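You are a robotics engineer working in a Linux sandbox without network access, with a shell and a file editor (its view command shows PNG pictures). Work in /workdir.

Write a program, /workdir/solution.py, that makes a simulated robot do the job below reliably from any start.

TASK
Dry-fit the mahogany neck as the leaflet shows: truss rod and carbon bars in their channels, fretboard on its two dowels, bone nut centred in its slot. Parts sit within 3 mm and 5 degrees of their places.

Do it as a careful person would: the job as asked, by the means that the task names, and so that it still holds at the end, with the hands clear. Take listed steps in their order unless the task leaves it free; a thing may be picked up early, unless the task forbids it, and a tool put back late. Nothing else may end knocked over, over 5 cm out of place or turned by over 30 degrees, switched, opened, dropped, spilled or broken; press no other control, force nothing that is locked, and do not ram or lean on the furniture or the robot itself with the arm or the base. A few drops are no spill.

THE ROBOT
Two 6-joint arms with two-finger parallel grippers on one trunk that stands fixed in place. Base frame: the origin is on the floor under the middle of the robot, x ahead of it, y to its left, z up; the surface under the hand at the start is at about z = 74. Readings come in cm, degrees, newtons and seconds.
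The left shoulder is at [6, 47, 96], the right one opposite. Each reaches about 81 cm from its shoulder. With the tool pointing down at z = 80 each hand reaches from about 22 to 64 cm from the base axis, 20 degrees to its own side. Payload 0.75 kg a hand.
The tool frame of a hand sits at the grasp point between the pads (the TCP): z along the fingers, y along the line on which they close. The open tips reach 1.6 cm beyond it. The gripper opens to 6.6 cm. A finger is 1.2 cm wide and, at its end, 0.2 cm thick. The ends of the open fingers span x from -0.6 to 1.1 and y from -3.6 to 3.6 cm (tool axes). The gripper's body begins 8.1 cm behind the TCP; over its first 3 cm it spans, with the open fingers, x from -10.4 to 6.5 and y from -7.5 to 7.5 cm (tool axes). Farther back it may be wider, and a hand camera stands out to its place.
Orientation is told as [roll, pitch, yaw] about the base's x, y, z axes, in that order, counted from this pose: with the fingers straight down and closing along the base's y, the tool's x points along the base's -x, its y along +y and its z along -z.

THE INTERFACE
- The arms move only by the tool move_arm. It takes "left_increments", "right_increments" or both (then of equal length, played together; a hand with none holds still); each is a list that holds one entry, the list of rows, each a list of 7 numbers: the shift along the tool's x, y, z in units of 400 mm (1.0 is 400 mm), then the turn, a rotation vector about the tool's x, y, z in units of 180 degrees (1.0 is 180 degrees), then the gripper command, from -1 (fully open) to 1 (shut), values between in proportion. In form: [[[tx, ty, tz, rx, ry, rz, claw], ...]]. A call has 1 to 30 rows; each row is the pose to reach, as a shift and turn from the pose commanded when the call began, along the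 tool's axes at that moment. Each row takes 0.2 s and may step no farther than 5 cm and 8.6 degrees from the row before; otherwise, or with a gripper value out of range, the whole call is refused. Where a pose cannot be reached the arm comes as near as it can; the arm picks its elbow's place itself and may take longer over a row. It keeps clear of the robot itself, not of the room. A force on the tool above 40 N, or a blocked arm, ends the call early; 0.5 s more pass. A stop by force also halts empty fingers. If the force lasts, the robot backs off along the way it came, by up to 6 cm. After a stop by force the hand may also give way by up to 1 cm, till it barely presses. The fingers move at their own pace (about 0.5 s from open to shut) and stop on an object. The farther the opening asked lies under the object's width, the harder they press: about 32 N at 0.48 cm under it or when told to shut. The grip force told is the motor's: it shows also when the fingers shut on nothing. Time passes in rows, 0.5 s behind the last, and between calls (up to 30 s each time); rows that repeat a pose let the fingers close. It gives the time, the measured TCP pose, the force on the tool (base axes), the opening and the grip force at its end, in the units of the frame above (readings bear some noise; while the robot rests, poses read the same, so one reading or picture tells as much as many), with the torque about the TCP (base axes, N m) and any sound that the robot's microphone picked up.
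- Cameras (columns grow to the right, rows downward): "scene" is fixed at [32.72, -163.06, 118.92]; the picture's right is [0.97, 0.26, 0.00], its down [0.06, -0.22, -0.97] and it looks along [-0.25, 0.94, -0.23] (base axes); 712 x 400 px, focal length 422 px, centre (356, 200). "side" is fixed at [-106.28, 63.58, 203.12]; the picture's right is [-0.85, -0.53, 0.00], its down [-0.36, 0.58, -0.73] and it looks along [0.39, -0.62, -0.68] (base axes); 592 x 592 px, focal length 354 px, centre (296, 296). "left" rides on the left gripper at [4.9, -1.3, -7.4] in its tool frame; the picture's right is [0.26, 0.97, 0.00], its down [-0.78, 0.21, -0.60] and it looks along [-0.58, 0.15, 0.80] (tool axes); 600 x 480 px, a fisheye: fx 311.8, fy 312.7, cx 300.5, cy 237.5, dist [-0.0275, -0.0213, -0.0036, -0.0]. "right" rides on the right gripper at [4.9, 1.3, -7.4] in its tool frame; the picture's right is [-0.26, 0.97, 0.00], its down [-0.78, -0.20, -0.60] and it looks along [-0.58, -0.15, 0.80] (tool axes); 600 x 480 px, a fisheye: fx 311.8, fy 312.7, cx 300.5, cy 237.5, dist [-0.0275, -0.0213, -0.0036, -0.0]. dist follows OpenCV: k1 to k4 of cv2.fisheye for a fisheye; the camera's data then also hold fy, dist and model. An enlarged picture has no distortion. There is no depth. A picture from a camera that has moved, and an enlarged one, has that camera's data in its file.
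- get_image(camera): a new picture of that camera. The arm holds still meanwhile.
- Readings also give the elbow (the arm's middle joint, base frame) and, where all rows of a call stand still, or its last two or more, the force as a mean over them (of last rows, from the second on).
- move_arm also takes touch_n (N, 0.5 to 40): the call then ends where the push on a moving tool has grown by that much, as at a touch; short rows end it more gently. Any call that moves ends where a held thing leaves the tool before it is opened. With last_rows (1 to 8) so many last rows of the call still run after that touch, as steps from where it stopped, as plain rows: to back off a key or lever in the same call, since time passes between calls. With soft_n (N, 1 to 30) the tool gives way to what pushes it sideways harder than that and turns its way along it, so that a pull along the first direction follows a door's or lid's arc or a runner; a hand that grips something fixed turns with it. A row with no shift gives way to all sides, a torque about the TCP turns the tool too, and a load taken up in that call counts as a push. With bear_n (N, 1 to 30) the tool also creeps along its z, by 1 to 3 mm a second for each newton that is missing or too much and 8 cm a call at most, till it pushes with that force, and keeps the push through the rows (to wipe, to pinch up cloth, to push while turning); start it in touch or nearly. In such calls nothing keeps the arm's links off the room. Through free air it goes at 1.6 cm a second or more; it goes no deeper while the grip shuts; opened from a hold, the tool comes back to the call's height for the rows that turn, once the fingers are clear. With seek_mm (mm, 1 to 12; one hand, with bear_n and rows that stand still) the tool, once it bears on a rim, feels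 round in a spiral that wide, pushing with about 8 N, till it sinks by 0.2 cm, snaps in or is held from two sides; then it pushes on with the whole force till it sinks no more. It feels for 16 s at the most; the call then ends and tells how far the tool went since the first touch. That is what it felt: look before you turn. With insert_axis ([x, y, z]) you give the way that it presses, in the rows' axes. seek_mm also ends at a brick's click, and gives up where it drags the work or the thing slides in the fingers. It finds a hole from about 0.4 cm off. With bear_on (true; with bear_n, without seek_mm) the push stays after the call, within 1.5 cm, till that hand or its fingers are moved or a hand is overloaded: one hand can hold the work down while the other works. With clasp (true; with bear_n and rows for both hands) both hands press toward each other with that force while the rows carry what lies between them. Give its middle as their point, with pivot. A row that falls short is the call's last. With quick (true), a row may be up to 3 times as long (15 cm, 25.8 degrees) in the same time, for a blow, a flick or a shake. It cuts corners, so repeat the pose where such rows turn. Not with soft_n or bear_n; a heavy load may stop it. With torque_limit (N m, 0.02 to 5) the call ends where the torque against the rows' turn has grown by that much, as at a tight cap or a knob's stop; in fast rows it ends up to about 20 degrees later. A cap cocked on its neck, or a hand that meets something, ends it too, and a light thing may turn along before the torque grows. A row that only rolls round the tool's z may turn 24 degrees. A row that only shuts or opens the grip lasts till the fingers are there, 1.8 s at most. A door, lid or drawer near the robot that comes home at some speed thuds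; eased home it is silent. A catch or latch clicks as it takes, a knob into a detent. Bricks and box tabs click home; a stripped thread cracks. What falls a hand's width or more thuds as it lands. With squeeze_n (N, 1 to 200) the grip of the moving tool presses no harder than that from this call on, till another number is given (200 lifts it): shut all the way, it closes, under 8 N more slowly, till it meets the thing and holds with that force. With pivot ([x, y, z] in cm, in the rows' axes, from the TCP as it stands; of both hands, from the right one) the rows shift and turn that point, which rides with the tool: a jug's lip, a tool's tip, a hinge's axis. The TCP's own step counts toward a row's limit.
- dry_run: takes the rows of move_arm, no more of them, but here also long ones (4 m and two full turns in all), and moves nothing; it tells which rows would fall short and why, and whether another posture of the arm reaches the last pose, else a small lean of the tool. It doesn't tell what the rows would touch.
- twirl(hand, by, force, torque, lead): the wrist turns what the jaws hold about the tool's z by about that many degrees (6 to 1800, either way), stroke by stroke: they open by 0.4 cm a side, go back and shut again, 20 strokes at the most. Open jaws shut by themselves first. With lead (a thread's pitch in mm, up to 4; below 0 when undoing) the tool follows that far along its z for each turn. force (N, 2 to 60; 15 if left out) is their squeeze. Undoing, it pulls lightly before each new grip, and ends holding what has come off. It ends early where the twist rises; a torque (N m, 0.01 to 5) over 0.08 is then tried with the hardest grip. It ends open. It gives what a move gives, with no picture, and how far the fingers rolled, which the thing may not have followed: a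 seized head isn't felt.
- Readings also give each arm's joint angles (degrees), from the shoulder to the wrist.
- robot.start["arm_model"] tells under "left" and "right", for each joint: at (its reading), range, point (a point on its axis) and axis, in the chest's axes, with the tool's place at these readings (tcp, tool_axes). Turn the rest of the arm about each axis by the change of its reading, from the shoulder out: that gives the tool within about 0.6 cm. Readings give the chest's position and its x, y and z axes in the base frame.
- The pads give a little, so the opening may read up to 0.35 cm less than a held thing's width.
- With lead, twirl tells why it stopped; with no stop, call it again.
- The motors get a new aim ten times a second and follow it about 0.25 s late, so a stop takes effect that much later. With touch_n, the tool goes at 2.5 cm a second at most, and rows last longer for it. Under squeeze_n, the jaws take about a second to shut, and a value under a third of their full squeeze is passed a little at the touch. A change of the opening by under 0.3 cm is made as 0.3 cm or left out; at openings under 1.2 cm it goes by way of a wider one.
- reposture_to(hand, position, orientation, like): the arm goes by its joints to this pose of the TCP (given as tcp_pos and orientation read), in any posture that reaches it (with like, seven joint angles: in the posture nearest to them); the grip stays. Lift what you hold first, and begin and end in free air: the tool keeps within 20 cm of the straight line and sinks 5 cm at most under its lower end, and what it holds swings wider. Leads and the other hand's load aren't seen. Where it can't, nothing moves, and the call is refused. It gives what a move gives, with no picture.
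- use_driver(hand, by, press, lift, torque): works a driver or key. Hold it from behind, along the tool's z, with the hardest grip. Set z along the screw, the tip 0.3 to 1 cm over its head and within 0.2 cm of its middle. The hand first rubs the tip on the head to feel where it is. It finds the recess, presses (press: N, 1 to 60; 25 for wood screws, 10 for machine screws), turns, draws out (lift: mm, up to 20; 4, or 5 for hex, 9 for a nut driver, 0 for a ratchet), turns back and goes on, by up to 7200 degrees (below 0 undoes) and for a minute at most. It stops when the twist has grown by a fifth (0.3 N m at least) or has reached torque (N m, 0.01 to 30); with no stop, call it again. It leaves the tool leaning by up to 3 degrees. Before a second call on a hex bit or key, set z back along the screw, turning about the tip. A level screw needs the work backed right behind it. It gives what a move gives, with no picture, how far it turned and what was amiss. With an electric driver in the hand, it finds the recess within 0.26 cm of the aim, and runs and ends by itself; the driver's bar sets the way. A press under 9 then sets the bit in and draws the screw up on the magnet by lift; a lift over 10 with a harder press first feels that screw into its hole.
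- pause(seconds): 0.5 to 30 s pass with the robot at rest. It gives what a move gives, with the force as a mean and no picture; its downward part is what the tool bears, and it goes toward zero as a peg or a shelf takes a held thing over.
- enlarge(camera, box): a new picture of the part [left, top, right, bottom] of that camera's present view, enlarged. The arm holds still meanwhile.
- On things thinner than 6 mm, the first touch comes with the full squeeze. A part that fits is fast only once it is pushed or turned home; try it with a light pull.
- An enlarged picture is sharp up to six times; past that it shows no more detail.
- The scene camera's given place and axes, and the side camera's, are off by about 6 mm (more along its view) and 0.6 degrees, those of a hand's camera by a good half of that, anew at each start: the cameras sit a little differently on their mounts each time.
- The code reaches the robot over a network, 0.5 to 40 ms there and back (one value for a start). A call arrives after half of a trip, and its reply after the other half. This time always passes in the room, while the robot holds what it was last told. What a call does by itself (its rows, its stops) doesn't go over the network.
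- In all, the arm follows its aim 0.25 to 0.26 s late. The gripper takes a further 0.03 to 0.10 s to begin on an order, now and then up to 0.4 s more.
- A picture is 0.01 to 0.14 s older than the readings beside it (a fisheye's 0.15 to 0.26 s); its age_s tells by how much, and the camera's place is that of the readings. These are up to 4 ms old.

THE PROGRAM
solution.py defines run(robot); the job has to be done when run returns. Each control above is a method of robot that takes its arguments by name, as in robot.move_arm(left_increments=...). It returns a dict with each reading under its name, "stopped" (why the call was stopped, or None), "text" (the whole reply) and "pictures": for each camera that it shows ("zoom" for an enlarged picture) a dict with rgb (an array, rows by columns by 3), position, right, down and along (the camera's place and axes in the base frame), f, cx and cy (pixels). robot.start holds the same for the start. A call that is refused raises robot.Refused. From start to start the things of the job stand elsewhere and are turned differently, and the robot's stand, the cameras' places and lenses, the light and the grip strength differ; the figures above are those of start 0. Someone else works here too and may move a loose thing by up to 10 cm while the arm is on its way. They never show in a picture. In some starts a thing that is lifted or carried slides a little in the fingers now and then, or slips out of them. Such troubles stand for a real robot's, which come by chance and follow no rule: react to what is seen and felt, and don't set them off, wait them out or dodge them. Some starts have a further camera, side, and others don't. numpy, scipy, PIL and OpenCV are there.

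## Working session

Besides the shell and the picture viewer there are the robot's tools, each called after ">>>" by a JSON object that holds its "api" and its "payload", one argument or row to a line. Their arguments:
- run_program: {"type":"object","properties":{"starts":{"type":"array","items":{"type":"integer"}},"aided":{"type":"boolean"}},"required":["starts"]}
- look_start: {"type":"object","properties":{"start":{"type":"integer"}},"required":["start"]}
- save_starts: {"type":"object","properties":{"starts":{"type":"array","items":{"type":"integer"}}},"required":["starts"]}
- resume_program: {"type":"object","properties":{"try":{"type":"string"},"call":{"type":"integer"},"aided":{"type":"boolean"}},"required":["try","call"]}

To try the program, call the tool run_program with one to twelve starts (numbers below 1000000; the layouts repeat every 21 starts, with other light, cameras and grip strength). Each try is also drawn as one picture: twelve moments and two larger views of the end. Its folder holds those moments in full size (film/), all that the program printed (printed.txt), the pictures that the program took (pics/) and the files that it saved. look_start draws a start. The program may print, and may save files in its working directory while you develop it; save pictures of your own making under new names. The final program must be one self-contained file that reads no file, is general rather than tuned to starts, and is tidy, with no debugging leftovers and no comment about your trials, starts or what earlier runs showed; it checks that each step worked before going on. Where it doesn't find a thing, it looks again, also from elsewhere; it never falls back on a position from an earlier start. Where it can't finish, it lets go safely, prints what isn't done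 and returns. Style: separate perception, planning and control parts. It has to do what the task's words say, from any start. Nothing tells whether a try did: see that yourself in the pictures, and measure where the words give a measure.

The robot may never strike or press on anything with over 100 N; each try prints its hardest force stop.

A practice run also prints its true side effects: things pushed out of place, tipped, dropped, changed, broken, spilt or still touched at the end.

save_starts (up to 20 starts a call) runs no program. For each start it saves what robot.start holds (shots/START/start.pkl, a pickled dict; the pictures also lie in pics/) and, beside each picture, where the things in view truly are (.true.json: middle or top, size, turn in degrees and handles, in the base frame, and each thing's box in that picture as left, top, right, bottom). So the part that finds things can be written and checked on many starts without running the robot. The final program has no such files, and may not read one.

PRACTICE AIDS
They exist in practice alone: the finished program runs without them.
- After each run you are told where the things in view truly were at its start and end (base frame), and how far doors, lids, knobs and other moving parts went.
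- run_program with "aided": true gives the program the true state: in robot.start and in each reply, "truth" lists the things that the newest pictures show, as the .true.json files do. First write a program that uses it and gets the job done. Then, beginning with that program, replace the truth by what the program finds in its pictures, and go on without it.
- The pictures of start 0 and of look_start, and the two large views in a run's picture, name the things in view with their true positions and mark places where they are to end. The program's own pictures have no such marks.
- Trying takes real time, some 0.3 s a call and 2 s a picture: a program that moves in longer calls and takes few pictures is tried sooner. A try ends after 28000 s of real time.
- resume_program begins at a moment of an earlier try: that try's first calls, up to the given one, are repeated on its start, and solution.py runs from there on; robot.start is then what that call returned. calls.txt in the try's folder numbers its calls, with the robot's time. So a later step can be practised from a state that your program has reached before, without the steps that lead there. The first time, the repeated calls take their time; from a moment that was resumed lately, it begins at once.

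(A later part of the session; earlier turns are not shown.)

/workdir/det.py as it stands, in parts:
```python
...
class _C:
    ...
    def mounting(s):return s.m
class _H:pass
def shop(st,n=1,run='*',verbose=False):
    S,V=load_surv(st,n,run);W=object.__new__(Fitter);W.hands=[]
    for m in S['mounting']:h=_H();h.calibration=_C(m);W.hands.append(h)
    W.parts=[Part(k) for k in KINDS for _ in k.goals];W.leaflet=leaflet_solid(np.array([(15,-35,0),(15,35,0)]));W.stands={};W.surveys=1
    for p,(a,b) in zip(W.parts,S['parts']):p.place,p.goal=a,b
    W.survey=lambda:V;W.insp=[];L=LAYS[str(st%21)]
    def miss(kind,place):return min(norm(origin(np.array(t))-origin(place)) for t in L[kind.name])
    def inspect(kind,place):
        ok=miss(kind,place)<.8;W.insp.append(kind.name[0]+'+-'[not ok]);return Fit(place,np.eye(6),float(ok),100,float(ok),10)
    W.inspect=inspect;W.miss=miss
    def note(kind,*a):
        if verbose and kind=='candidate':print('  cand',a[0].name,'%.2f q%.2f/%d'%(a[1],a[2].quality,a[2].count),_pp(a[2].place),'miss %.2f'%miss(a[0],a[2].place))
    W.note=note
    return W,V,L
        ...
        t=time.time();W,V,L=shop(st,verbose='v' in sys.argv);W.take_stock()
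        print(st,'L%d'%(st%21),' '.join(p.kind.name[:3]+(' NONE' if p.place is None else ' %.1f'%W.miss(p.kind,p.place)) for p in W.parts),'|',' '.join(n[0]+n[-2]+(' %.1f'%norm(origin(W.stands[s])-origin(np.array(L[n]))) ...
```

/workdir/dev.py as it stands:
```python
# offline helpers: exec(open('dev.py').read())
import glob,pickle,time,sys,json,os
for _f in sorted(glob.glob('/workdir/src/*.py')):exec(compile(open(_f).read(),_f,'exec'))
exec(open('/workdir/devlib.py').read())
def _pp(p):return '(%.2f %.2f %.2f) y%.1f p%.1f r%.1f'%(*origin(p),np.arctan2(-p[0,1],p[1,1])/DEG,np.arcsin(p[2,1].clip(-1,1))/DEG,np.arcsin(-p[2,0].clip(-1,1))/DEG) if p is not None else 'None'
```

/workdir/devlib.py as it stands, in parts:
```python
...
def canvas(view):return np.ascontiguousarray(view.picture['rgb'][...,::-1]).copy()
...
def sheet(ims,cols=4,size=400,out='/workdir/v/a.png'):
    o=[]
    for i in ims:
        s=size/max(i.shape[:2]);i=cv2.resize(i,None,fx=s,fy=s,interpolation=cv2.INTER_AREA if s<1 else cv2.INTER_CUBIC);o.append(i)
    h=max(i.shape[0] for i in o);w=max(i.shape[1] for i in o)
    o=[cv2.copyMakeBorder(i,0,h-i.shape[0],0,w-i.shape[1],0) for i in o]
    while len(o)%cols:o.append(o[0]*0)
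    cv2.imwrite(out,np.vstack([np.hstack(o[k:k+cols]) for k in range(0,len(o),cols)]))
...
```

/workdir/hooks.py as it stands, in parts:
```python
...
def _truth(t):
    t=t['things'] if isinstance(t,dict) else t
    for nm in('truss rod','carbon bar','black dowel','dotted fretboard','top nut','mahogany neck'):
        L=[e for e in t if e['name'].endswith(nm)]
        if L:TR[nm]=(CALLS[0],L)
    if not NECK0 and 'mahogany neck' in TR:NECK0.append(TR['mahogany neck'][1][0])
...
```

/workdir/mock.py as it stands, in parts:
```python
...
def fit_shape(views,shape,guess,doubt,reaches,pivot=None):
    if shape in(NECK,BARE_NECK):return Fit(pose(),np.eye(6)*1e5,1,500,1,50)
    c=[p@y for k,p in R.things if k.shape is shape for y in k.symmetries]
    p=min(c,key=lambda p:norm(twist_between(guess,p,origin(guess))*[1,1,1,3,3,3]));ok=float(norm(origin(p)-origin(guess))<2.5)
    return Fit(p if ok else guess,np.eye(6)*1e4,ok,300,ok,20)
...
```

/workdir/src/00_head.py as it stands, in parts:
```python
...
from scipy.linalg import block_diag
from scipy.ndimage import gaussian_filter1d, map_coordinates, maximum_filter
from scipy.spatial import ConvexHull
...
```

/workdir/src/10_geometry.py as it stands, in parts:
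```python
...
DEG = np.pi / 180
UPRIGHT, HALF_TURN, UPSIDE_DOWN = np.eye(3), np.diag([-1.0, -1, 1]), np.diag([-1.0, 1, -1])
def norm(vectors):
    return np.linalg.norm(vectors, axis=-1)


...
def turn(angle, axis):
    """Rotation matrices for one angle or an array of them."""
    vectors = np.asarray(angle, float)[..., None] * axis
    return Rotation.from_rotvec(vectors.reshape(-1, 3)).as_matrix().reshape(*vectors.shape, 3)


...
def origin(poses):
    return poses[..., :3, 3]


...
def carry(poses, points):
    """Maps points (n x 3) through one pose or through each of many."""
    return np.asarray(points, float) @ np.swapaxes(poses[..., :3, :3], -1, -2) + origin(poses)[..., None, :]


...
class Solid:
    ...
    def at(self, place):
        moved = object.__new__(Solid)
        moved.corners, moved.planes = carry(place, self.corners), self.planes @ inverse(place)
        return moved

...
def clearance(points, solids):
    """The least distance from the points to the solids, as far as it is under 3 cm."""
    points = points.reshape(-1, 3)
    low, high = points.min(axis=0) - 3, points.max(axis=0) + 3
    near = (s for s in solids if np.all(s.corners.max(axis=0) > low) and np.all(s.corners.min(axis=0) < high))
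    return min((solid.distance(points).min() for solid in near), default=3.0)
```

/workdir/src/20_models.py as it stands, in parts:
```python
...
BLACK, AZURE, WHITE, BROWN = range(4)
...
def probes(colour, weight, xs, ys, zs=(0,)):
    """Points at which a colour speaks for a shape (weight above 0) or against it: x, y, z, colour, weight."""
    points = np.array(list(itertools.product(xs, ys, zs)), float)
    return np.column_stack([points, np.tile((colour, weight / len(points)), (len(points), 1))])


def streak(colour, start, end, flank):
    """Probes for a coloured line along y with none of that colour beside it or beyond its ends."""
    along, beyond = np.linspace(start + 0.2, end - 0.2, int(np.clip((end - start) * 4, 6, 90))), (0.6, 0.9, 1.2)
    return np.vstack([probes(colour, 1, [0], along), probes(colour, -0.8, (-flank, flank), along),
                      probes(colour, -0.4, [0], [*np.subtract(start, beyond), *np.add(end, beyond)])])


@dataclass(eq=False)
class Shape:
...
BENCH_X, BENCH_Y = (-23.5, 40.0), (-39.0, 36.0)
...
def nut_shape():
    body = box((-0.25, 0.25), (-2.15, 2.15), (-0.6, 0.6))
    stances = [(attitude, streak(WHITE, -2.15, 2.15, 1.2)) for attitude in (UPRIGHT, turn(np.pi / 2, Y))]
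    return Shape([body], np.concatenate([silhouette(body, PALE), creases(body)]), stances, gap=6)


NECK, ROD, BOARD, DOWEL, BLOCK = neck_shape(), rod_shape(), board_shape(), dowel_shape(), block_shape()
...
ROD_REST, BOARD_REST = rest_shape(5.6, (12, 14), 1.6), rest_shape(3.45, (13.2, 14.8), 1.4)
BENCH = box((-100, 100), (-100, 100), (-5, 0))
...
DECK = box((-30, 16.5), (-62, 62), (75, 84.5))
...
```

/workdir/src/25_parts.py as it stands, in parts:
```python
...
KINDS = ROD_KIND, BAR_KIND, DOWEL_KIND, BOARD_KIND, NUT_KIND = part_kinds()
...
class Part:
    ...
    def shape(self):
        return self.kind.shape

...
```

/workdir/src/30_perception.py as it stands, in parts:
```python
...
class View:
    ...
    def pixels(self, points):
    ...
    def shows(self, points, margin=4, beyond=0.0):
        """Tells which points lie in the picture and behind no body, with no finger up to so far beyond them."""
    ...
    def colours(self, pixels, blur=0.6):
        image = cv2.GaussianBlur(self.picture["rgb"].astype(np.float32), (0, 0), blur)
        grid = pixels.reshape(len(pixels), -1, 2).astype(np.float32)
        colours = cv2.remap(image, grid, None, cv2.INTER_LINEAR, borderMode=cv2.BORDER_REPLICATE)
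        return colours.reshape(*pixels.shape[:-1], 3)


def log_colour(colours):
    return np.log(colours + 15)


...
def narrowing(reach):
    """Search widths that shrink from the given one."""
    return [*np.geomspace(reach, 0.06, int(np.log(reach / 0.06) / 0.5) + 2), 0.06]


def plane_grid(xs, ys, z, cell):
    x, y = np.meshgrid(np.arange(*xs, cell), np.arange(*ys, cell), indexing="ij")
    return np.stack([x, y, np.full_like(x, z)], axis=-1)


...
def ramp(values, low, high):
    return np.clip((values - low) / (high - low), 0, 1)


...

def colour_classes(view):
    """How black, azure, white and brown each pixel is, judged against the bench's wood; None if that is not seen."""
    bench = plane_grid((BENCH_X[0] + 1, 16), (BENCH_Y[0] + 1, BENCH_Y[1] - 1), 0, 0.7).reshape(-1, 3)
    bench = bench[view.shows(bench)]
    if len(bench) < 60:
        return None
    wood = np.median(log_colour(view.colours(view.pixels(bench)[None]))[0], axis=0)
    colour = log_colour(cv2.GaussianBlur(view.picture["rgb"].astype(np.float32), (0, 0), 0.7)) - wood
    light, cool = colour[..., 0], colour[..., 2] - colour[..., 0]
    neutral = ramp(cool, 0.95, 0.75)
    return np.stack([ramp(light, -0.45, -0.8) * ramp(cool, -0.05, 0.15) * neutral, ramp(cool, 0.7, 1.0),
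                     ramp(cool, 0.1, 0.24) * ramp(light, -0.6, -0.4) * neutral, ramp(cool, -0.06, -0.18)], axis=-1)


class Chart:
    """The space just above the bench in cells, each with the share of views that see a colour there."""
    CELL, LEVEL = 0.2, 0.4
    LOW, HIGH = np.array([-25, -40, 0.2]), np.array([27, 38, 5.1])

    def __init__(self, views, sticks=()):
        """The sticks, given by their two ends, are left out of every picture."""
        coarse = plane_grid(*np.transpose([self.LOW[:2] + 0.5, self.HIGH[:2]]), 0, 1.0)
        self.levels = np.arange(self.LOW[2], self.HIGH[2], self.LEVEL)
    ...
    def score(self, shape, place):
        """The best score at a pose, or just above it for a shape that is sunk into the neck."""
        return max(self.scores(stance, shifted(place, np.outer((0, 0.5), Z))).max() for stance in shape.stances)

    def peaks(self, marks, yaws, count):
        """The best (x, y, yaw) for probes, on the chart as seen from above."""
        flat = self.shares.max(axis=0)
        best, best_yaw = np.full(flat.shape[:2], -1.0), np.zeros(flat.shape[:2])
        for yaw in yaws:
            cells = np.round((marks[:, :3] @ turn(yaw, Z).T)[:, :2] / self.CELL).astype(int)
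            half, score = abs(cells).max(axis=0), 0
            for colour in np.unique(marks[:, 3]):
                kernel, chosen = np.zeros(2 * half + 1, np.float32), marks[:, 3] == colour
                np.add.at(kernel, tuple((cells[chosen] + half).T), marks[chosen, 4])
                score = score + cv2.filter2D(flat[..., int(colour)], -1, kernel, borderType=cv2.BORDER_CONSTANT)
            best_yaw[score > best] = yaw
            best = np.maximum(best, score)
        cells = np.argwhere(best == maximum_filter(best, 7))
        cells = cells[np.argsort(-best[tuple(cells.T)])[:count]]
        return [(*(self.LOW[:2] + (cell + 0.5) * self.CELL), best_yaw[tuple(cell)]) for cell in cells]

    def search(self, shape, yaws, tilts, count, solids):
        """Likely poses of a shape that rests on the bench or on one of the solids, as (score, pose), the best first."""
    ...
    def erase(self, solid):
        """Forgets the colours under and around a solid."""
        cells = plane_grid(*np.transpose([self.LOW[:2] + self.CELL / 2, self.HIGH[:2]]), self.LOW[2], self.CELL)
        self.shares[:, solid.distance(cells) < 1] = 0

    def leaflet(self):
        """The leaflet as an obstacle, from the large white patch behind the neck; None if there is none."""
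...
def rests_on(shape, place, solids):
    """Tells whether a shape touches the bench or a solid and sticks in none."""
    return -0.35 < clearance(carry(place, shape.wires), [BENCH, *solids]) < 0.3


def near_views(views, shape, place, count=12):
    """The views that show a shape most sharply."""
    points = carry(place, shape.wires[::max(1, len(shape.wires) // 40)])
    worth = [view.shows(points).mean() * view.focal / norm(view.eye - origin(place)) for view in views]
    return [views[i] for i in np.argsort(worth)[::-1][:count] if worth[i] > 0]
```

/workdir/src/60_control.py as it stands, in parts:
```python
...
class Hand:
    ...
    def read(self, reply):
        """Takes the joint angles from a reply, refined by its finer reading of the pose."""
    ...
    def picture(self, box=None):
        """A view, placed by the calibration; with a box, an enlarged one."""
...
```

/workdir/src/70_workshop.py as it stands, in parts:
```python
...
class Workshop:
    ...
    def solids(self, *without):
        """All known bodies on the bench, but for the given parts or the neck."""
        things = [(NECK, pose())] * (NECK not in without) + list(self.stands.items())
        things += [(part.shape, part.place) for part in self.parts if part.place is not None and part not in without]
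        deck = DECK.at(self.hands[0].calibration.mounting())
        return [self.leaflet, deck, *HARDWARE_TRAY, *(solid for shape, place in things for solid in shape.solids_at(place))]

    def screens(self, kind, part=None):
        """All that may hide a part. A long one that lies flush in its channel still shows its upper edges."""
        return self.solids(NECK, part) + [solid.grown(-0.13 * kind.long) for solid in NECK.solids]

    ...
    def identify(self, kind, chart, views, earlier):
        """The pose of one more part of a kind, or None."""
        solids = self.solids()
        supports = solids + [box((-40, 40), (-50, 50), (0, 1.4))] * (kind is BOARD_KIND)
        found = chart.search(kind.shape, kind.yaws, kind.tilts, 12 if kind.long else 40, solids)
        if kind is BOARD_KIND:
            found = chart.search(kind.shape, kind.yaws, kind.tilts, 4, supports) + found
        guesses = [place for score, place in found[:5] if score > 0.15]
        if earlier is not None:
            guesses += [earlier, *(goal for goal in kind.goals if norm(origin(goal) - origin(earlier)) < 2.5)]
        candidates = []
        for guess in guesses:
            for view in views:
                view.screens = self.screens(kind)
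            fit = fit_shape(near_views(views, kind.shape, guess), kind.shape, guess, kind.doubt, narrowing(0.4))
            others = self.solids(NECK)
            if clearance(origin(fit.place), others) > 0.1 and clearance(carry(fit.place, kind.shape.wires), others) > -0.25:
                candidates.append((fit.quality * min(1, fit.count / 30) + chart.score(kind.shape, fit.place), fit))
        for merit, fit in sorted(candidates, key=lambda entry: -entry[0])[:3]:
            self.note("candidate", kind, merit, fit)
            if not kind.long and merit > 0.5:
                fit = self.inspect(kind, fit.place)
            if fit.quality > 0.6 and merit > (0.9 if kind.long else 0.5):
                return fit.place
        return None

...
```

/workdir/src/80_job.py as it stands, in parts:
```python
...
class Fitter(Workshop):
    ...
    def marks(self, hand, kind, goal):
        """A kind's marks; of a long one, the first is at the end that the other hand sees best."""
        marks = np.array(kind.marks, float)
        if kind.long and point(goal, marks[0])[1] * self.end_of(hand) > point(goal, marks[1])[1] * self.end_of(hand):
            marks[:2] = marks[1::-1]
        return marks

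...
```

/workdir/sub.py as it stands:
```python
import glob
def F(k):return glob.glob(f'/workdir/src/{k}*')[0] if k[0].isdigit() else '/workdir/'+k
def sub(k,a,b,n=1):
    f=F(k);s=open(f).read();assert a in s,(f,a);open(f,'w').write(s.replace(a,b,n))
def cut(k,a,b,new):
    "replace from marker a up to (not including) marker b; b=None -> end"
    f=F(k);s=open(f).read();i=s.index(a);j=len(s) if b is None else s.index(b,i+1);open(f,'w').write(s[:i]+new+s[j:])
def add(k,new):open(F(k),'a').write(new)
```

View /workdir/v/a.png

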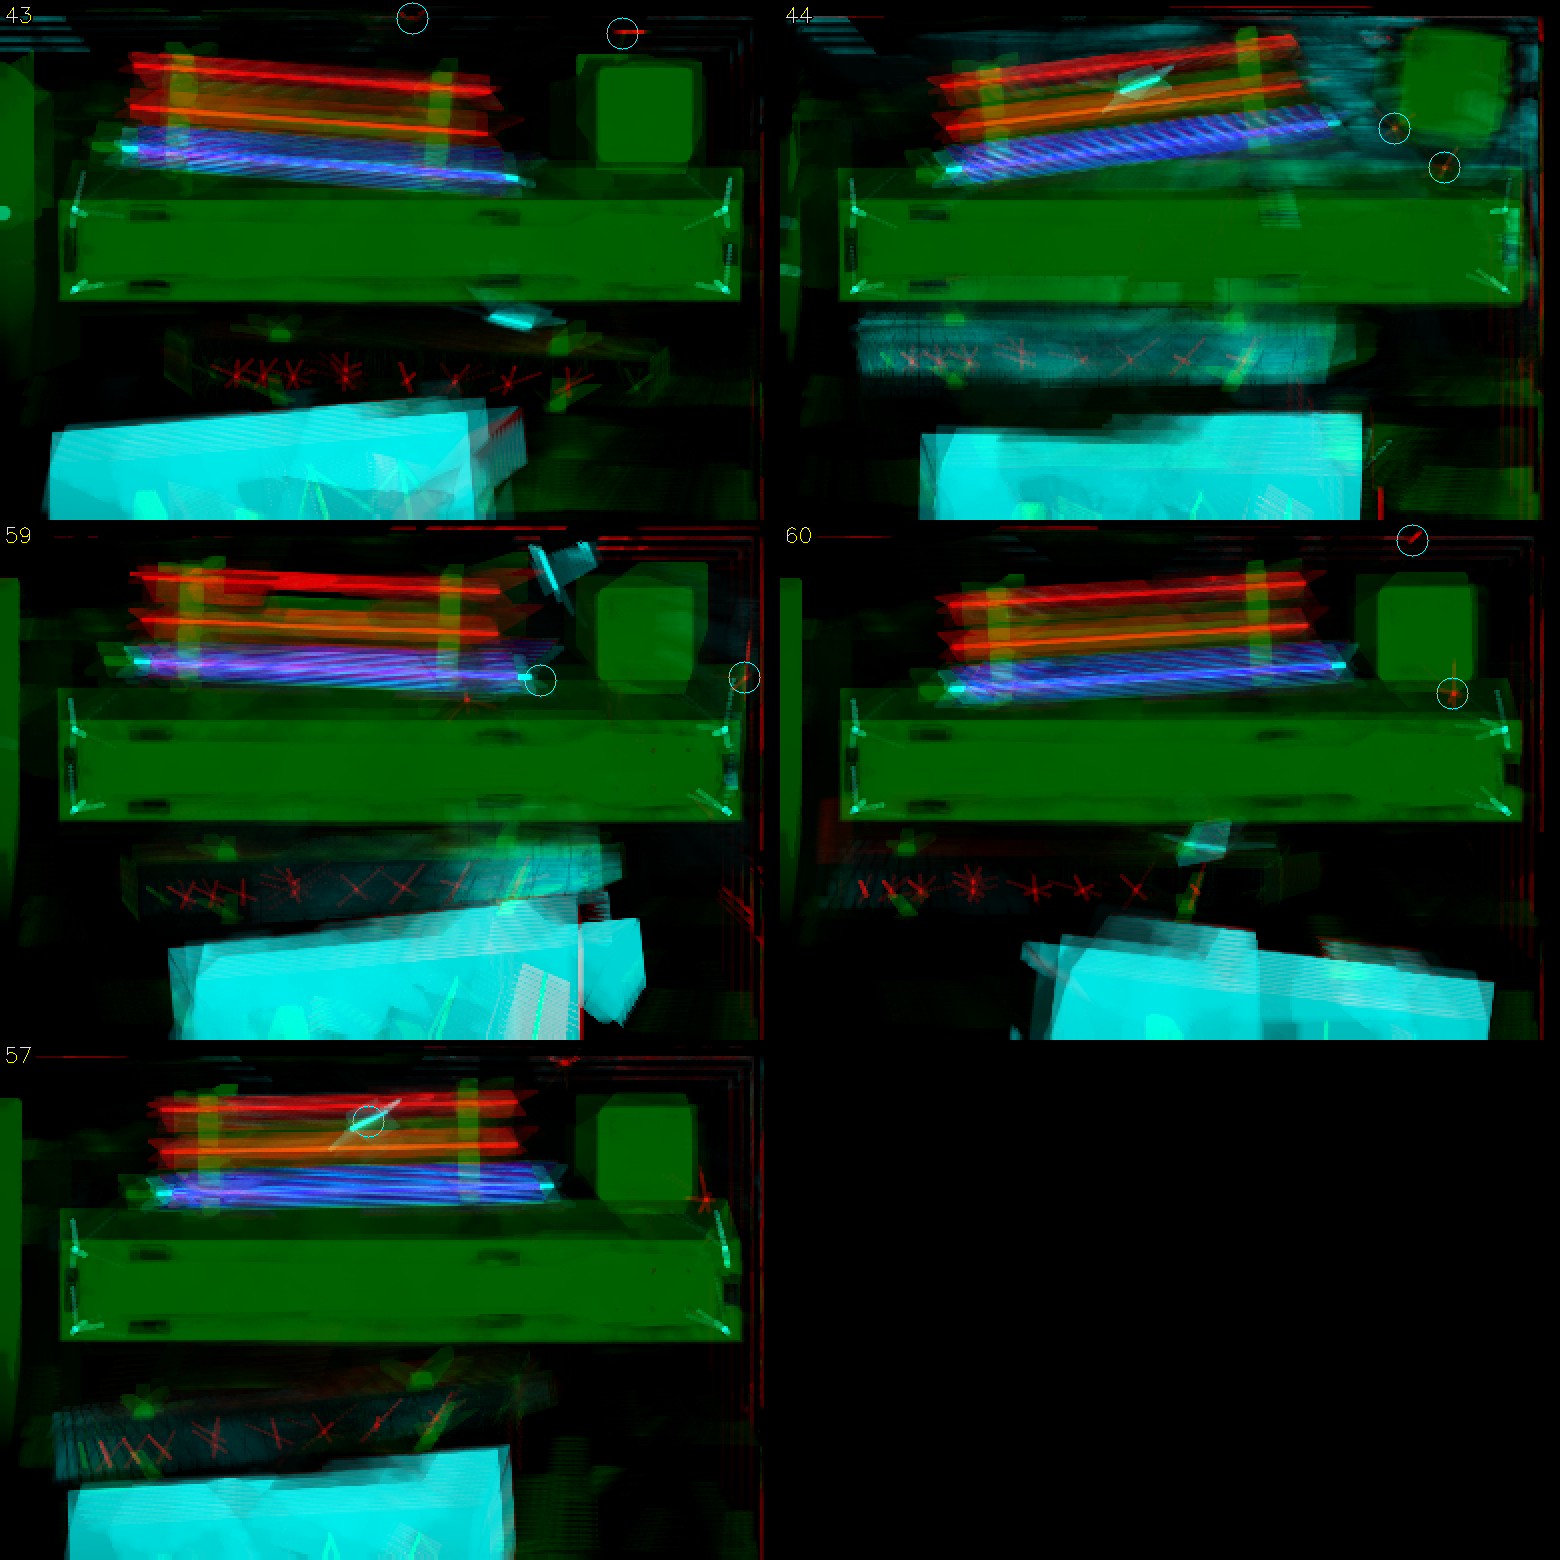

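```bash
cd /workdir; export OPENBLAS_NUM_THREADS=1; python3 - <<'EOF'
import json,re,numpy as np
L=json.load(open('/workdir/exp/layouts.json'))
for k,v in L.items():print(k,[np.array(p)[:2,3].round(1).tolist() for p in v['dowel']],end='; ')
EOF
echo; (python3 det.py 43 44 v | grep -vE "cand (tru|car|fre)" > /tmp/d1.txt 2>&1 &) ; python3 det.py 57 60 v | grep -vE "cand (tru|car|fre)"; sleep 5; cat /tmp/d1.txt
cat > /tmp/a.py <<'EOF'
import sys;sys.argv=['x'];exec(open('/workdir/det.py').read())
ims=[]
for st,name,idx in((43,'dowel',1),(44,'dowel',0),(44,'dowel',1),(60,'dowel',1),(57,'nut',0)):
    W,V,L=shop(st);k=[k for k in KINDS if k.name==name][0];p=np.array(L[name][idx])
    for v in V:v.screens=NECK.solids[:3]
    vs=near_views(V,k.shape,p,10)
    for v in vs:
        c=v.pixels(origin(p));r=3*v.focal/norm(v.eye-origin(p));M=np.array([[75/r,0,75-75/r*c[0]],[0,75/r,75-75/r*c[1]]])
        ims.append(cv2.warpAffine(canvas(v),M,(150,150),flags=cv2.INTER_CUBIC))
    ims+=[ims[0]*0]*(10-len(vs))
sheet(ims,10,150)
EOF
python3 /tmp/a.py
```

```text
0 [[-19.5, 15.2], [-20.6, 17.8]]; 1 [[-21.7, 22.3], [-23.2, 1.2]]; 2 [[-8.2, 26.4], [-12.1, 21.4]]; 3 [[5.9, 18.7], [-6.6, 22.6]]; 4 [[-22.5, 12.1], [-13.9, 14.6]]; 5 [[-21.0, 33.4], [-5.4, 21.1]]; 6 [[-7.6, 15.4], [-20.1, 14.8]]; 7 [[-15.4, 17.9], [-14.8, -6.3]]; 8 [[5.9, 11.2], [-8.2, 16.6]]; 9 [[-20.5, 29.9], [-19.5, 26.0]]; 10 [[-12.0, 31.8], [-6.2, 7.5]]; 11 [[-11.8, 34.7], [-9.7, 20.8]]; 12 [[-9.6, 18.5], [-11.6, -1.5]]; 13 [[-8.6, 16.0], [-6.9, -0.9]]; 14 [[-13.3, 32.6], [-18.8, 17.9]]; 15 [[-9.0, 30.5], [-22.6, 16.4]]; 16 [[-22.3, 18.5], [-22.1, 21.6]]; 17 [[-9.2, 34.4], [-9.0, 14.0]]; 18 [[-7.6, 27.3], [-23.0, 23.2]]; 19 [[-7.9, -5.0], [-22.0, 1.0]]; 20 [[-7.5, 31.1], [-21.8, 26.3]]; 
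  cand nut 1.41 q0.68/395 (-16.95 -3.09 1.71) y26.3 p1.9 r-1.6 miss 1.12
  cand nut 0.86 q0.42/421 (-16.75 -2.86 1.45) y26.2 p3.2 r82.5 miss 0.89
  cand nut 0.43 q0.20/273 (3.21 31.43 2.47) y145.9 p46.5 r-0.6 miss 40.00
  cand dowel 1.58 q0.97/178 (-9.04 30.64 0.88) y41.3 p-0.2 r0.3 miss 0.14
  cand dowel 1.34 q0.71/198 (-22.69 16.44 0.96) y-1.1 p0.0 r0.2 miss 0.12
57 L15 tru 0.1 car 0.1 car 0.0 dow 0.1 dow 0.1 fre 0.1 nut NONE | bc 0.1 rs 0.2 bs 0.1 n-n-d+d+ 38s
  cand nut 1.61 q0.95/336 (7.65 2.45 1.59) y172.4 p26.6 r4.0 miss 0.11
  cand dowel 1.40 q0.81/171 (-7.63 27.43 0.85) y40.4 p-0.2 r-0.2 miss 0.14
  cand dowel 0.75 q0.41/153 (11.87 1.49 2.91) y20.4 p2.8 r-8.8 miss 32.39
60 L18 tru 0.1 car 0.1 car 0.1 dow 0.1 dow NONE fre 0.1 nut 0.1 | bc 0.1 rs 0.2 bs 0.1 n+d+d- 37s
  cand nut 1.80 q0.91/384 (7.10 11.14 0.58) y166.0 p0.1 r0.4 miss 0.05
  cand dowel 1.33 q0.82/147 (-21.79 22.41 0.96) y41.6 p0.0 r0.0 miss 0.15
  cand dowel 1.15 q0.81/78 (13.25 5.47 1.09) y-0.0 p-0.9 r-0.9 miss 36.69
43 L1 tru 0.1 car 0.1 car 0.1 dow 0.2 dow NONE fre 0.1 nut 0.0 | bc 0.1 rs 0.2 bs 0.0 n+d+d- 39s
  cand nut 1.20 q0.43/470 (-16.38 -3.89 1.19) y19.3 p0.6 r83.2 miss 0.60
  cand dowel 0.64 q0.40/219 (6.11 36.26 0.03) y145.2 p88.9 r-0.9 miss 17.40
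  cand dowel 0.60 q0.33/119 (10.90 0.15 2.35) y19.3 p5.0 r0.7 miss 31.34
  cand dowel 0.49 q0.30/197 (6.21 36.23 0.80) y40.3 p6.7 r4.2 miss 17.44
  cand dowel 0.64 q0.40/219 (6.11 36.26 0.03) y145.2 p88.9 r-0.9 miss 17.40
  cand dowel 0.60 q0.33/119 (10.90 0.15 2.35) y19.3 p5.0 r0.7 miss 31.34
  cand dowel 0.49 q0.30/197 (6.21 36.23 0.80) y40.3 p6.7 r4.2 miss 17.44
44 L2 tru 0.1 car 0.1 car 0.1 dow NONE dow NONE fre 0.1 nut 0.6 | bc 0.1 rs 0.6 bs 0.1 n+d-d-d-d- 37s
```

View /workdir/v/a.png

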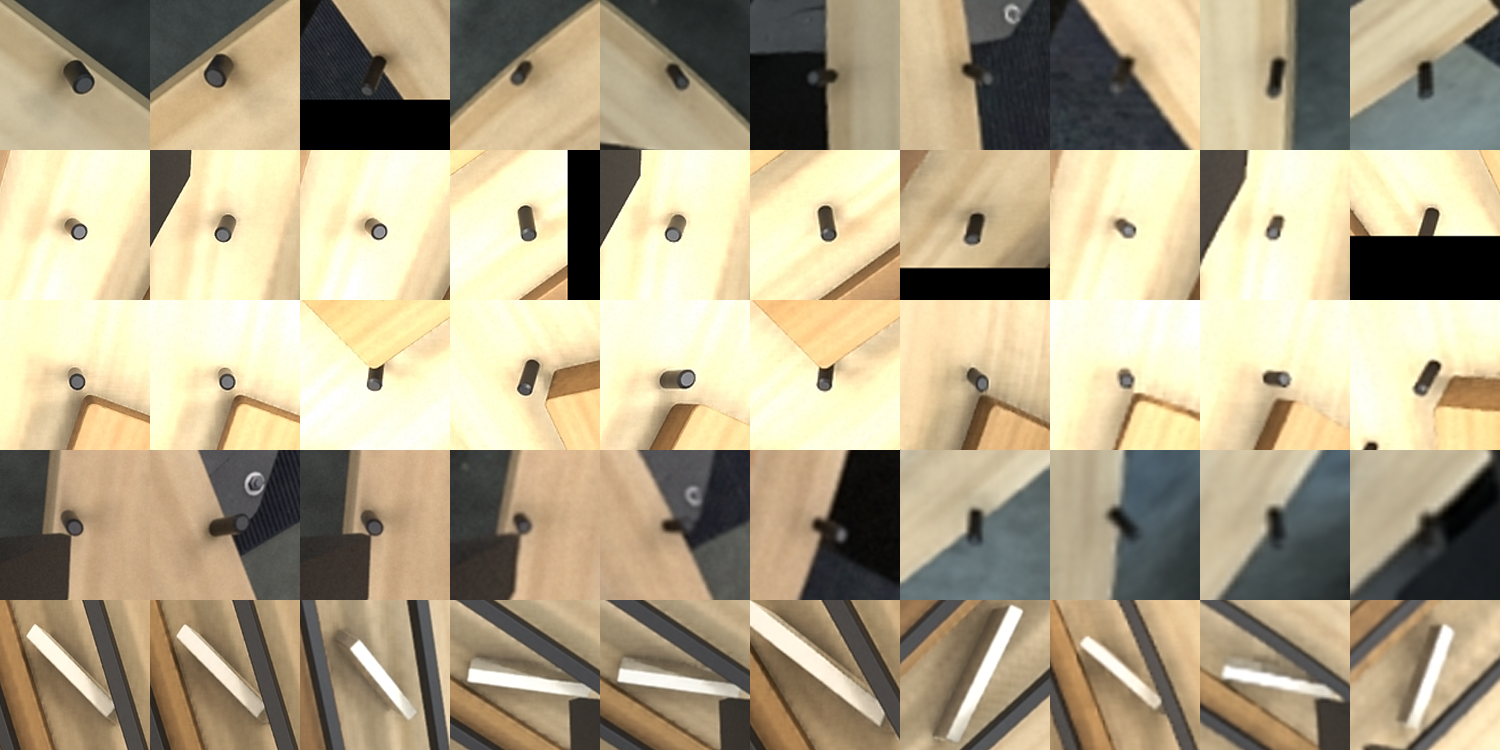

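```bash
cd /workdir; export OPENBLAS_NUM_THREADS=1; cp -r src src_bak_034; python3 - <<'EOF'
import json,numpy as np
L=json.load(open('exp/layouts.json'));L['17']['dowel'][1][0][3]=-7.0;L['17']['dowel'][1][1][3]=6.7;json.dump(L,open('exp/layouts.json','w'))
print([np.array(p)[:3,3].round(1) for p in L['9']['carbon bar']])
from sub import *
cut('30','def colour_classes','class Chart','''def colour_classes(view):
    """How black, azure, white and brown each pixel is, judged against the bench's wood; None if that is not seen.

    Black is what is much darker than its near surroundings, which holds in shade and in glare alike.
    """
    bench = plane_grid((BENCH_X[0] + 1, 16), (BENCH_Y[0] + 1, BENCH_Y[1] - 1), 0, 0.7).reshape(-1, 3)
    bench = bench[view.shows(bench)]
    if len(bench) < 60:
        return None
    wood = np.median(log_colour(view.colours(view.pixels(bench)[None]))[0], axis=0)
    colour = log_colour(cv2.GaussianBlur(view.picture["rgb"].astype(np.float32), (0, 0), 0.7)) - np.float32(wood)
    light, cool = colour[..., 0], colour[..., 2] - colour[..., 0]
    dip = cv2.morphologyEx(light, cv2.MORPH_BLACKHAT, np.ones((int(0.03 * view.focal) * 2 + 1,) * 2))
    neutral = ramp(cool, 0.95, 0.75)
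    return np.stack([ramp(dip, 0.3, 0.65) * ramp(cool, -0.1, 0.08) * neutral, ramp(cool, 0.7, 1.0),
                     ramp(cool, 0.1, 0.24) * ramp(light, -0.6, -0.4) * neutral, ramp(cool, -0.06, -0.18)], axis=-1)


''')
cut('20','def streak','@dataclass','''def streak(colour, start, end, flank, z=0):
    """Probes for a coloured line along y with none of that colour beside it or beyond its ends."""
    along, beyond = np.linspace(start + 0.2, end - 0.2, int(np.clip((end - start) * 4, 6, 90))), (0.6, 0.9, 1.2)
    return np.vstack([probes(colour, 1, [0], along, [z]), probes(colour, -0.8, (-flank, flank), along, [z]),
                      probes(colour, -0.4, [0], [*np.subtract(start, beyond), *np.add(end, beyond)], [z])])


''')
sub('20','''    stances = [(attitude, streak(WHITE, -2.15, 2.15, 1.2)) for attitude in (UPRIGHT, turn(np.pi / 2, Y))]''',
'''    stances = [(attitude, streak(WHITE, -2.15, 2.15, 1.2, top)) for attitude, top in ((UPRIGHT, 0.5), (turn(np.pi / 2, Y), 0.2))]''')
EOF
cat > /tmp/a.py <<'EOF'
import sys;A=sys.argv[1:];sys.argv=['x'];exec(open('/workdir/det.py').read())
for st in map(int,A):
    W,V,L=shop(st)
    for v in V:v.screens=NECK.solids[:3]
    for p in W.parts:
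        if p.kind.long:p.place=np.array(L[p.kind.name][[q for q in W.parts if q.kind is p.kind].index(p)])
    W.stands={s:np.array(L[n]) for s,n in((BLOCK,'block'),(ROD_REST,'rod rest'),(BOARD_REST,'board rest'))}
    sticks=[carry(p.place,np.outer((-.5,.5),p.shape.size*Y)) for p in W.parts if p.kind in(ROD_KIND,BAR_KIND)]
    ch=Chart(V,sticks);W.leaflet=ch.leaflet();ch.erase(W.leaflet);o=''
    for k in(DOWEL_KIND,NUT_KIND):
        F=ch.search(k.shape,k.yaws,k.tilts,40,W.solids())
        o+=' | '+' '.join('%s%.2f'%('*' if W.miss(k,p)<.6 else '',s) for s,p in F[:8 if k is DOWEL_KIND else 4]).replace('0.','.')
    print(st,o,flush=True)
EOF
(python3 /tmp/a.py $(seq 42 52) > /tmp/d1.txt 2>&1 &) ; python3 /tmp/a.py $(seq 53 62) > /tmp/d2.txt 2>&1; sleep 20; cat /tmp/d1.txt /tmp/d2.txt
```

```text
[array([-18.9, -10.3,   1.7]), array([-14.7,  -9.9,   1.7])]
42  | *.74 *.73 .56 .54 .47 .44 .43 .43 | *.92 *.90 .27 .22
43  | *.65 .59 .49 .43 .41 .41 .39 .38 | *.89 *.86 .26 .21
44  | .53 .50 .49 .47 *.46 .45 .41 .40 | *.90 *.90 .61 .58
45  | *.76 *.67 .48 .44 .43 *.42 .40 .40 | *.78 *.77 .24 .22
46  | *.70 *.59 .41 .39 .39 .39 .39 .39 | *.81 *.78 .23 .21
47  | *.71 *.67 .48 .47 .47 .44 .44 .42 | *.84 *.82 .33 .32
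48  | *.69 *.57 .53 .44 .38 .32 .32 .30 | *.81 *.79 .33 .32
49  | *.57 *.55 .40 .40 .38 .36 .35 .33 | *.86 *.80 .21 .21
50  | *.61 *.61 .52 .45 .43 .43 .42 .41 | .69 .67 .32 .29
51  | *.52 *.47 .47 .38 .36 .36 .34 .33 | *.87 *.86 .28 .27
52  | *.65 *.59 .52 .48 .46 .44 .43 *.40 | *.83 *.81 .39 .31
53  | *.65 .62 .49 .48 .47 .45 .42 .41 | *.86 *.82 .28 .25
54  | *.74 *.59 .57 .56 .49 .46 .43 .42 | *.87 *.87 .30 .28
55  | .69 *.63 *.61 .57 .55 .46 .44 .42 | *.85 *.85 .29 .29
56  | *.66 *.58 .42 .42 .39 .39 .38 .38 | *.86 *.85 .31 .29
57  | *.77 *.64 .57 .43 .39 .38 .38 .37 | *.89 *.89 .23 .22
58  | *.77 *.54 .46 .44 .44 .44 .44 .43 | *.67 .66 .65 .58
59  | *.59 *.56 .50 .45 .45 .45 .44 .41 | *.84 *.84 .25 .24
60  | *.68 .65 .59 .55 .55 .53 .52 .50 | *.64 *.63 .21 .20
61  | *.60 *.57 .52 .50 .49 .44 .43 .43 | *.86 *.85 .40 .28
62  | *.65 .45 .39 .38 .36 .36 .36 .36 | .74 .71 .61 .23
```

```bash
cd /workdir; export OPENBLAS_NUM_THREADS=1; cat > /tmp/b.py <<'EOF'
import sys;A=sys.argv[1:];sys.argv=['x'];exec(open('/workdir/det.py').read())
for st in map(int,A):
    W,V,L=shop(st)
    for v in V:v.screens=NECK.solids[:3]
    for p in W.parts:
        if p.kind.long:p.place=np.array(L[p.kind.name][[q for q in W.parts if q.kind is p.kind].index(p)])
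    W.stands={s:np.array(L[n]) for s,n in((BLOCK,'block'),(ROD_REST,'rod rest'),(BOARD_REST,'board rest'))}
    sticks=[carry(p.place,np.outer((-.5,.5),p.shape.size*Y)) for p in W.parts if p.kind in(ROD_KIND,BAR_KIND)]
    ch=Chart(V,sticks);W.leaflet=ch.leaflet();ch.erase(W.leaflet);k=DOWEL_KIND
    F=ch.search(k.shape,k.yaws,k.tilts,40,W.solids())
    for v in V:v.screens=W.screens(k)
    o=[];t=time.time()
    for s,p in F[:8]+[(ch.score(k.shape,np.array(p)),np.array(p)) for p in L['dowel']]:
        f=fit_shape(near_views(V,k.shape,p),k.shape,p,k.doubt,narrowing(.4))
        o.append('%s%d/q%d/%d(%.0f %.0f %.1f%s)'%('*' if W.miss(k,p)<.6 else '',s*100,f.quality*100,f.count,*origin(p),'L' if abs(p[2,2])<.5 else ''))
    print(st,' '.join(o[:8]),'|',' '.join(o[8:]),'%.1fs'%(time.time()-t),flush=True)
EOF
(python3 /tmp/b.py 43 44 51 55 > /tmp/d1.txt 2>&1 &) ; python3 /tmp/b.py 53 60 62 52 > /tmp/d2.txt 2>&1; sleep 3; cat /tmp/d1.txt /tmp/d2.txt
```

```text
43 *64/q82/147(-22 22 1.1) 58/q51/84(13 1 1.6) 48/q56/72(14 11 1.6) 42/q69/75(13 5 1.6) 41/q16/122(13 -14 2.0) 40/q33/6(12 -6 1.8L) 39/q21/115(13 -5 2.0) 38/q21/116(13 -11 2.0) | *60/q79/146(-22 22 0.9) *32/q74/178(-23 1 0.9) 3.5s
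44 53/q44/109(11 -21 2.0) 49/q27/102(11 -24 2.0) 49/q41/105(11 -27 1.6) 46/q33/170(9 36 1.1) *45/q87/173(-12 22 1.1) 44/q26/118(11 -10 2.4) 41/q33/124(11 0 2.4) 40/q38/93(11 6 1.6) | *43/q85/189(-8 26 0.9) *42/q86/170(-12 21 0.9) 3.4s
51 *52/q74/183(-20 26 1.1) *46/q69/125(-21 30 1.1) 46/q38/83(14 -2 2.4) 38/q8/103(14 3 2.4) 36/q38/52(23 36 1.1) 36/q36/50(24 36 1.1) 34/q27/138(-14 36 0.9) 32/q29/154(-10 36 1.1) | *47/q69/125(-20 30 0.9) *48/q75/183(-20 26 0.9) 2.6s
55 69/q45/85(13 -2 2.0) *62/q78/228(-7 -1 1.1) *61/q89/179(-8 16 1.1) 56/q71/59(13 4 2.0) 55/q21/110(13 -6 2.4) 46/q12/126(13 -21 2.0) 44/q14/122(13 -18 2.0) 42/q68/32(13 10 1.6) | *63/q91/179(-9 16 0.9) *67/q81/216(-7 -1 0.9) 3.5s
53 *65/q85/167(-12 35 1.1) 61/q46/64(13 -30 2.0) 49/q65/66(13 -3 2.0) 47/q28/56(13 -27 2.0) 46/q53/84(13 -8 1.6) 44/q39/120(13 3 2.4) 42/q48/70(13 -19 1.6) 41/q28/199(6 36 0.9) | *51/q86/172(-12 35 0.9) *51/q85/196(-10 21 0.9) 3.0s
60 *67/q82/169(-8 27 1.1) 64/q83/48(12 -32 1.6) 59/q43/83(12 2 2.0) 55/q20/84(12 -29 2.0) 54/q34/102(12 -10 2.0) 53/q100/60(11 -21 2.0) 52/q24/118(12 -21 2.0) 49/q25/111(12 -4 2.4) | *63/q84/165(-8 27 0.9) *54/q60/108(-23 23 0.9) 3.1s
62 *65/q82/187(-8 31 1.1) 44/q24/82(15 1 2.0) 38/q38/100(15 -4 2.0) 38/q46/66(15 -21 1.6) 36/q23/147(-12 36 0.9) 35/q34/186(-6 36 0.3L) 35/q32/150(-6 36 0.9) 35/q27/149(-9 36 0.9) | *64/q85/191(-8 31 0.9) *68/q94/123(-22 26 0.9) 2.9s
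52 *64/q92/195(-6 8 1.1) *58/q86/141(-12 32 1.1) 51/q51/85(14 -1 1.6) 47/q59/82(13 -6 2.0) 45/q8/95(14 4 2.0) 44/q14/76(13 -23 2.0) 43/q40/88(14 10 2.0) *39/q49/157(-12 32 0.5L) | *44/q84/145(-12 32 0.9) *55/q94/199(-6 8 0.9) 3.1s
```

```bash
cd /workdir; export OPENBLAS_NUM_THREADS=1; python3 - <<'EOF'
from sub import *
sub('00','from scipy.ndimage import gaussian_filter1d, map_coordinates, maximum_filter','from scipy.ndimage import gaussian_filter1d, map_coordinates, maximum_filter, uniform_filter1d')
sub('30','''        flat = self.shares.max(axis=0)
''','''        height = np.ptp(marks[marks[:, 4] > 0, 2])
        flat = uniform_filter1d(self.shares, 1 + round(height / self.LEVEL), axis=0).max(axis=0)
''')
sub('30','''    return -0.35 < clearance(carry(place, shape.wires), [BENCH, *solids]) < 0.3''','''    return -0.18 < clearance(carry(place, shape.wires), [BENCH, *solids]) < 0.3''')
sub('70','''for score, place in found[:5] if''','''for score, place in found[:5 if kind.long else 10] if''')
EOF
sed -i "s/' %.1f'%norm(origin(W.stands\[s\])-origin(np.array(L\[n\])))/' %.1f,%.1f'%tuple(origin(W.stands[s])-origin(np.array(L[n])))[:2]/; s/' %.1f'%W.miss(p.kind,p.place)/W.off(p.kind,p.place)/" det.py
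sed -i "s/    W.inspect=inspect;/    W.off=lambda k,p:' %.1f'%miss(k,p) if miss(k,p)<.35 else str(min((origin(p)-origin(np.array(t)) for t in L[k.name]),key=norm).round(1))\n    W.inspect=inspect;/" det.py
(python3 det.py $(seq 42 52) > /tmp/d1.txt 2>&1 &) ; python3 det.py $(seq 53 62) > /tmp/d2.txt 2>&1; sleep 45; cat /tmp/d1.txt /tmp/d2.txt | sed 's/0\././g'
```

```text
42 L0 tru .1 car .0 car .1 dow .1 dow .1 fre .1 nut .1 | bc -.1,.1 rs .0,-.0 bs -.0,-.0 n+d+d+ 42s
43 L1 tru .1 car .1 car .1 dow .2 dow .1 fre .1 nut .1 | bc -.1,.1 rs -.1,-.0 bs .0,.0 n+d+d+ 43s
44 L2 tru .1 car .1 car .1 dow .1 dow .1 fre .1 nut[.  .1 .6] | bc -.1,.0 rs -.5,-.2 bs .0,-.0 n+d+d+ 41s
45 L3 tru .1 car .0 car .1 dow .1 dow .1 fre .1 nut .1 | bc -.0,.1 rs -.0,.0 bs -.0,.1 n+d+d+ 43s
46 L4 tru .1 car .1 car .1 dow .1 dow .2 fre .1 nut .2 | bc -.1,.1 rs -.1,.0 bs -.0,.1 n+d+d+ 42s
47 L5 tru .0 car .1 car .0 dow .1 dow .1 fre .1 nut .1 | bc -.1,.1 rs -.8,.0 bs -.0,-.0 n+d+d+ 43s
48 L6 tru .1 car .1 car .0 dow .1 dow .1 fre .1 nut .1 | bc -.1,.1 rs -.0,-.0 bs -.0,.1 n+d+d+ 42s
49 L7 tru .1 car .0 car .0 dow .1 dow .1 fre .1 nut .1 | bc -.0,.1 rs -.0,-.0 bs .0,-.0 n+d+d+ 45s
50 L8 tru .0 car .1 car .1 dow .1 dow .0 fre .1 nut[-.1  .1  .7] | bc .0,.0 rs .0,-.0 bs .0,.0 n+d+d+ 42s
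51 L9 tru .1 car[ .1 -.5  . ] car .1 dow .2 dow .2 fre .0 nut .1 | bc -.0,.1 rs .0,-.0 bs -.0,.0 n+d+d+ 40s
52 L10 tru .1 car .1 car .1 dow .1 dow .1 fre .1 nut .1 | bc -.0,.1 rs -.0,-.0 bs .0,.0 n+d+d+ 41s
53 L11 tru .1 car .0 car .1 dow .1 dow .1 fre .1 nut .1 | bc -.1,.0 rs .0,.1 bs -.0,.1 n+d+d+ 42s
54 L12 tru .1 car .1 car .1 dow .1 dow .1 fre .1 nut .1 | bc -.1,.1 rs -.0,-.0 bs .0,.1 n+d+d+ 44s
55 L13 tru .1 car .0 car .0 dow .1 dow .1 fre .1 nut .1 | bc -.1,.1 rs -.0,.0 bs .0,.0 n+d+d+ 42s
56 L14 tru .1 car .1 car .1 dow .1 dow .1 fre .1 nut .1 | bc -.0,.1 rs -.0,-.0 bs -.0,.1 n+d+d+ 43s
57 L15 tru .1 car .0 car .1 dow .1 dow .1 fre .1 nut .0 | bc -.1,.1 rs .0,-.0 bs -.0,.1 n+d+d+ 42s
58 L16 tru .1 car .1 car .1 dow .1 dow .1 fre .1 nut .2 | bc -.1,.1 rs -.5,.0 bs -.0,.1 n+d+d+ 43s
59 L17 tru .1 car .1 car .1 dow .1 dow .0 fre .1 nut .1 | bc -.0,.1 rs -.9,.1 bs .0,-.1 n+d+d+ 42s
60 L18 tru .1 car .1 car .1 dow .1 dow NONE fre .1 nut .1 | bc -.1,.1 rs -.0,.0 bs .1,.1 n+d+d-d-d- 42s
61 L19 tru .1 car .1 car .0 dow .2 dow .1 fre .1 nut .2 | bc -.1,.0 rs -.5,-.0 bs .0,.0 n+d+d+ 42s
62 L20 tru .1 car .1 car .1 dow .1 dow NONE fre .1 nut[-.4  .2 -.1] | bc -.0,.1 rs -1.2,.1 bs .0,.0 n+d+d-d-d- 42s
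```

```bash
cd /workdir; export OPENBLAS_NUM_THREADS=1; python3 det.py 60 v | grep -vE "cand (tru|car|fre)" > /tmp/d1.txt &
cat > /tmp/a.py <<'EOF'
import sys;sys.argv=['x'];exec(open('/workdir/det.py').read())
ims=[]
for st,name,idx in((62,'dowel',1),(50,'nut',0),(44,'nut',0),(62,'nut',0)):
    W,V,L=shop(st);k=[k for k in KINDS if k.name==name][0];p=np.array(L[name][idx])
    for v in V:v.screens=NECK.solids[:3]
    vs=near_views(V,k.shape,p,10)
    for v in vs:
        c=v.pixels(origin(p));r=3.5*v.focal/norm(v.eye-origin(p));M=np.array([[75/r,0,75-75/r*c[0]],[0,75/r,75-75/r*c[1]]])
        ims.append(cv2.warpAffine(canvas(v),M,(150,150),flags=cv2.INTER_CUBIC))
    ims+=[ims[0]*0]*(10-len(vs))
    if name=='dowel':
        ch=Chart(V);print([np.round(x,1).tolist() for x in ch.peaks(k.shape.stances[0][1],k.yaws*DEG,40) if norm(np.array(x[:2])-origin(p)[:2])<2],ch.score(k.shape,p),origin(p))
        for m in _solid,:pass
        print('deck',clearance(carry(p,k.shape.wires),[DECK.at(W.hands[0].calibration.mounting())]))
sheet(ims,10,150)
EOF
python3 /tmp/a.py; wait; cat /tmp/d1.txt
```

```text
[[-21.9, 27.7, 2.1], [-20.3, 25.3, 0.0]] 0.6868026990086946 [-21.8  26.3   0.9]
deck 3.0
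  cand nut 1.61 q0.95/336 (7.66 2.45 1.55) y172.4 p26.5 r4.0 miss 0.09
  cand dowel 1.47 q0.81/171 (-7.63 27.43 0.85) y40.4 p-0.2 r-0.2 miss 0.14
  cand dowel 0.70 q0.34/124 (-11.99 36.22 0.67) y40.7 p10.7 r-5.6 miss 9.94
  cand dowel 0.67 q0.38/124 (12.06 -31.49 2.85) y-1.0 p-6.1 r-0.7 miss 62.02
  cand dowel 0.67 q0.35/123 (-13.65 36.19 0.67) y40.2 p15.4 r-3.8 miss 10.76
60 L18 tru 0.1 car 0.1 car 0.1 dow 0.1 dow NONE fre 0.1 nut 0.1 | bc -0.1,0.1 rs -0.0,0.0 bs 0.1,0.1 n+d+d-d-d- 40s
```

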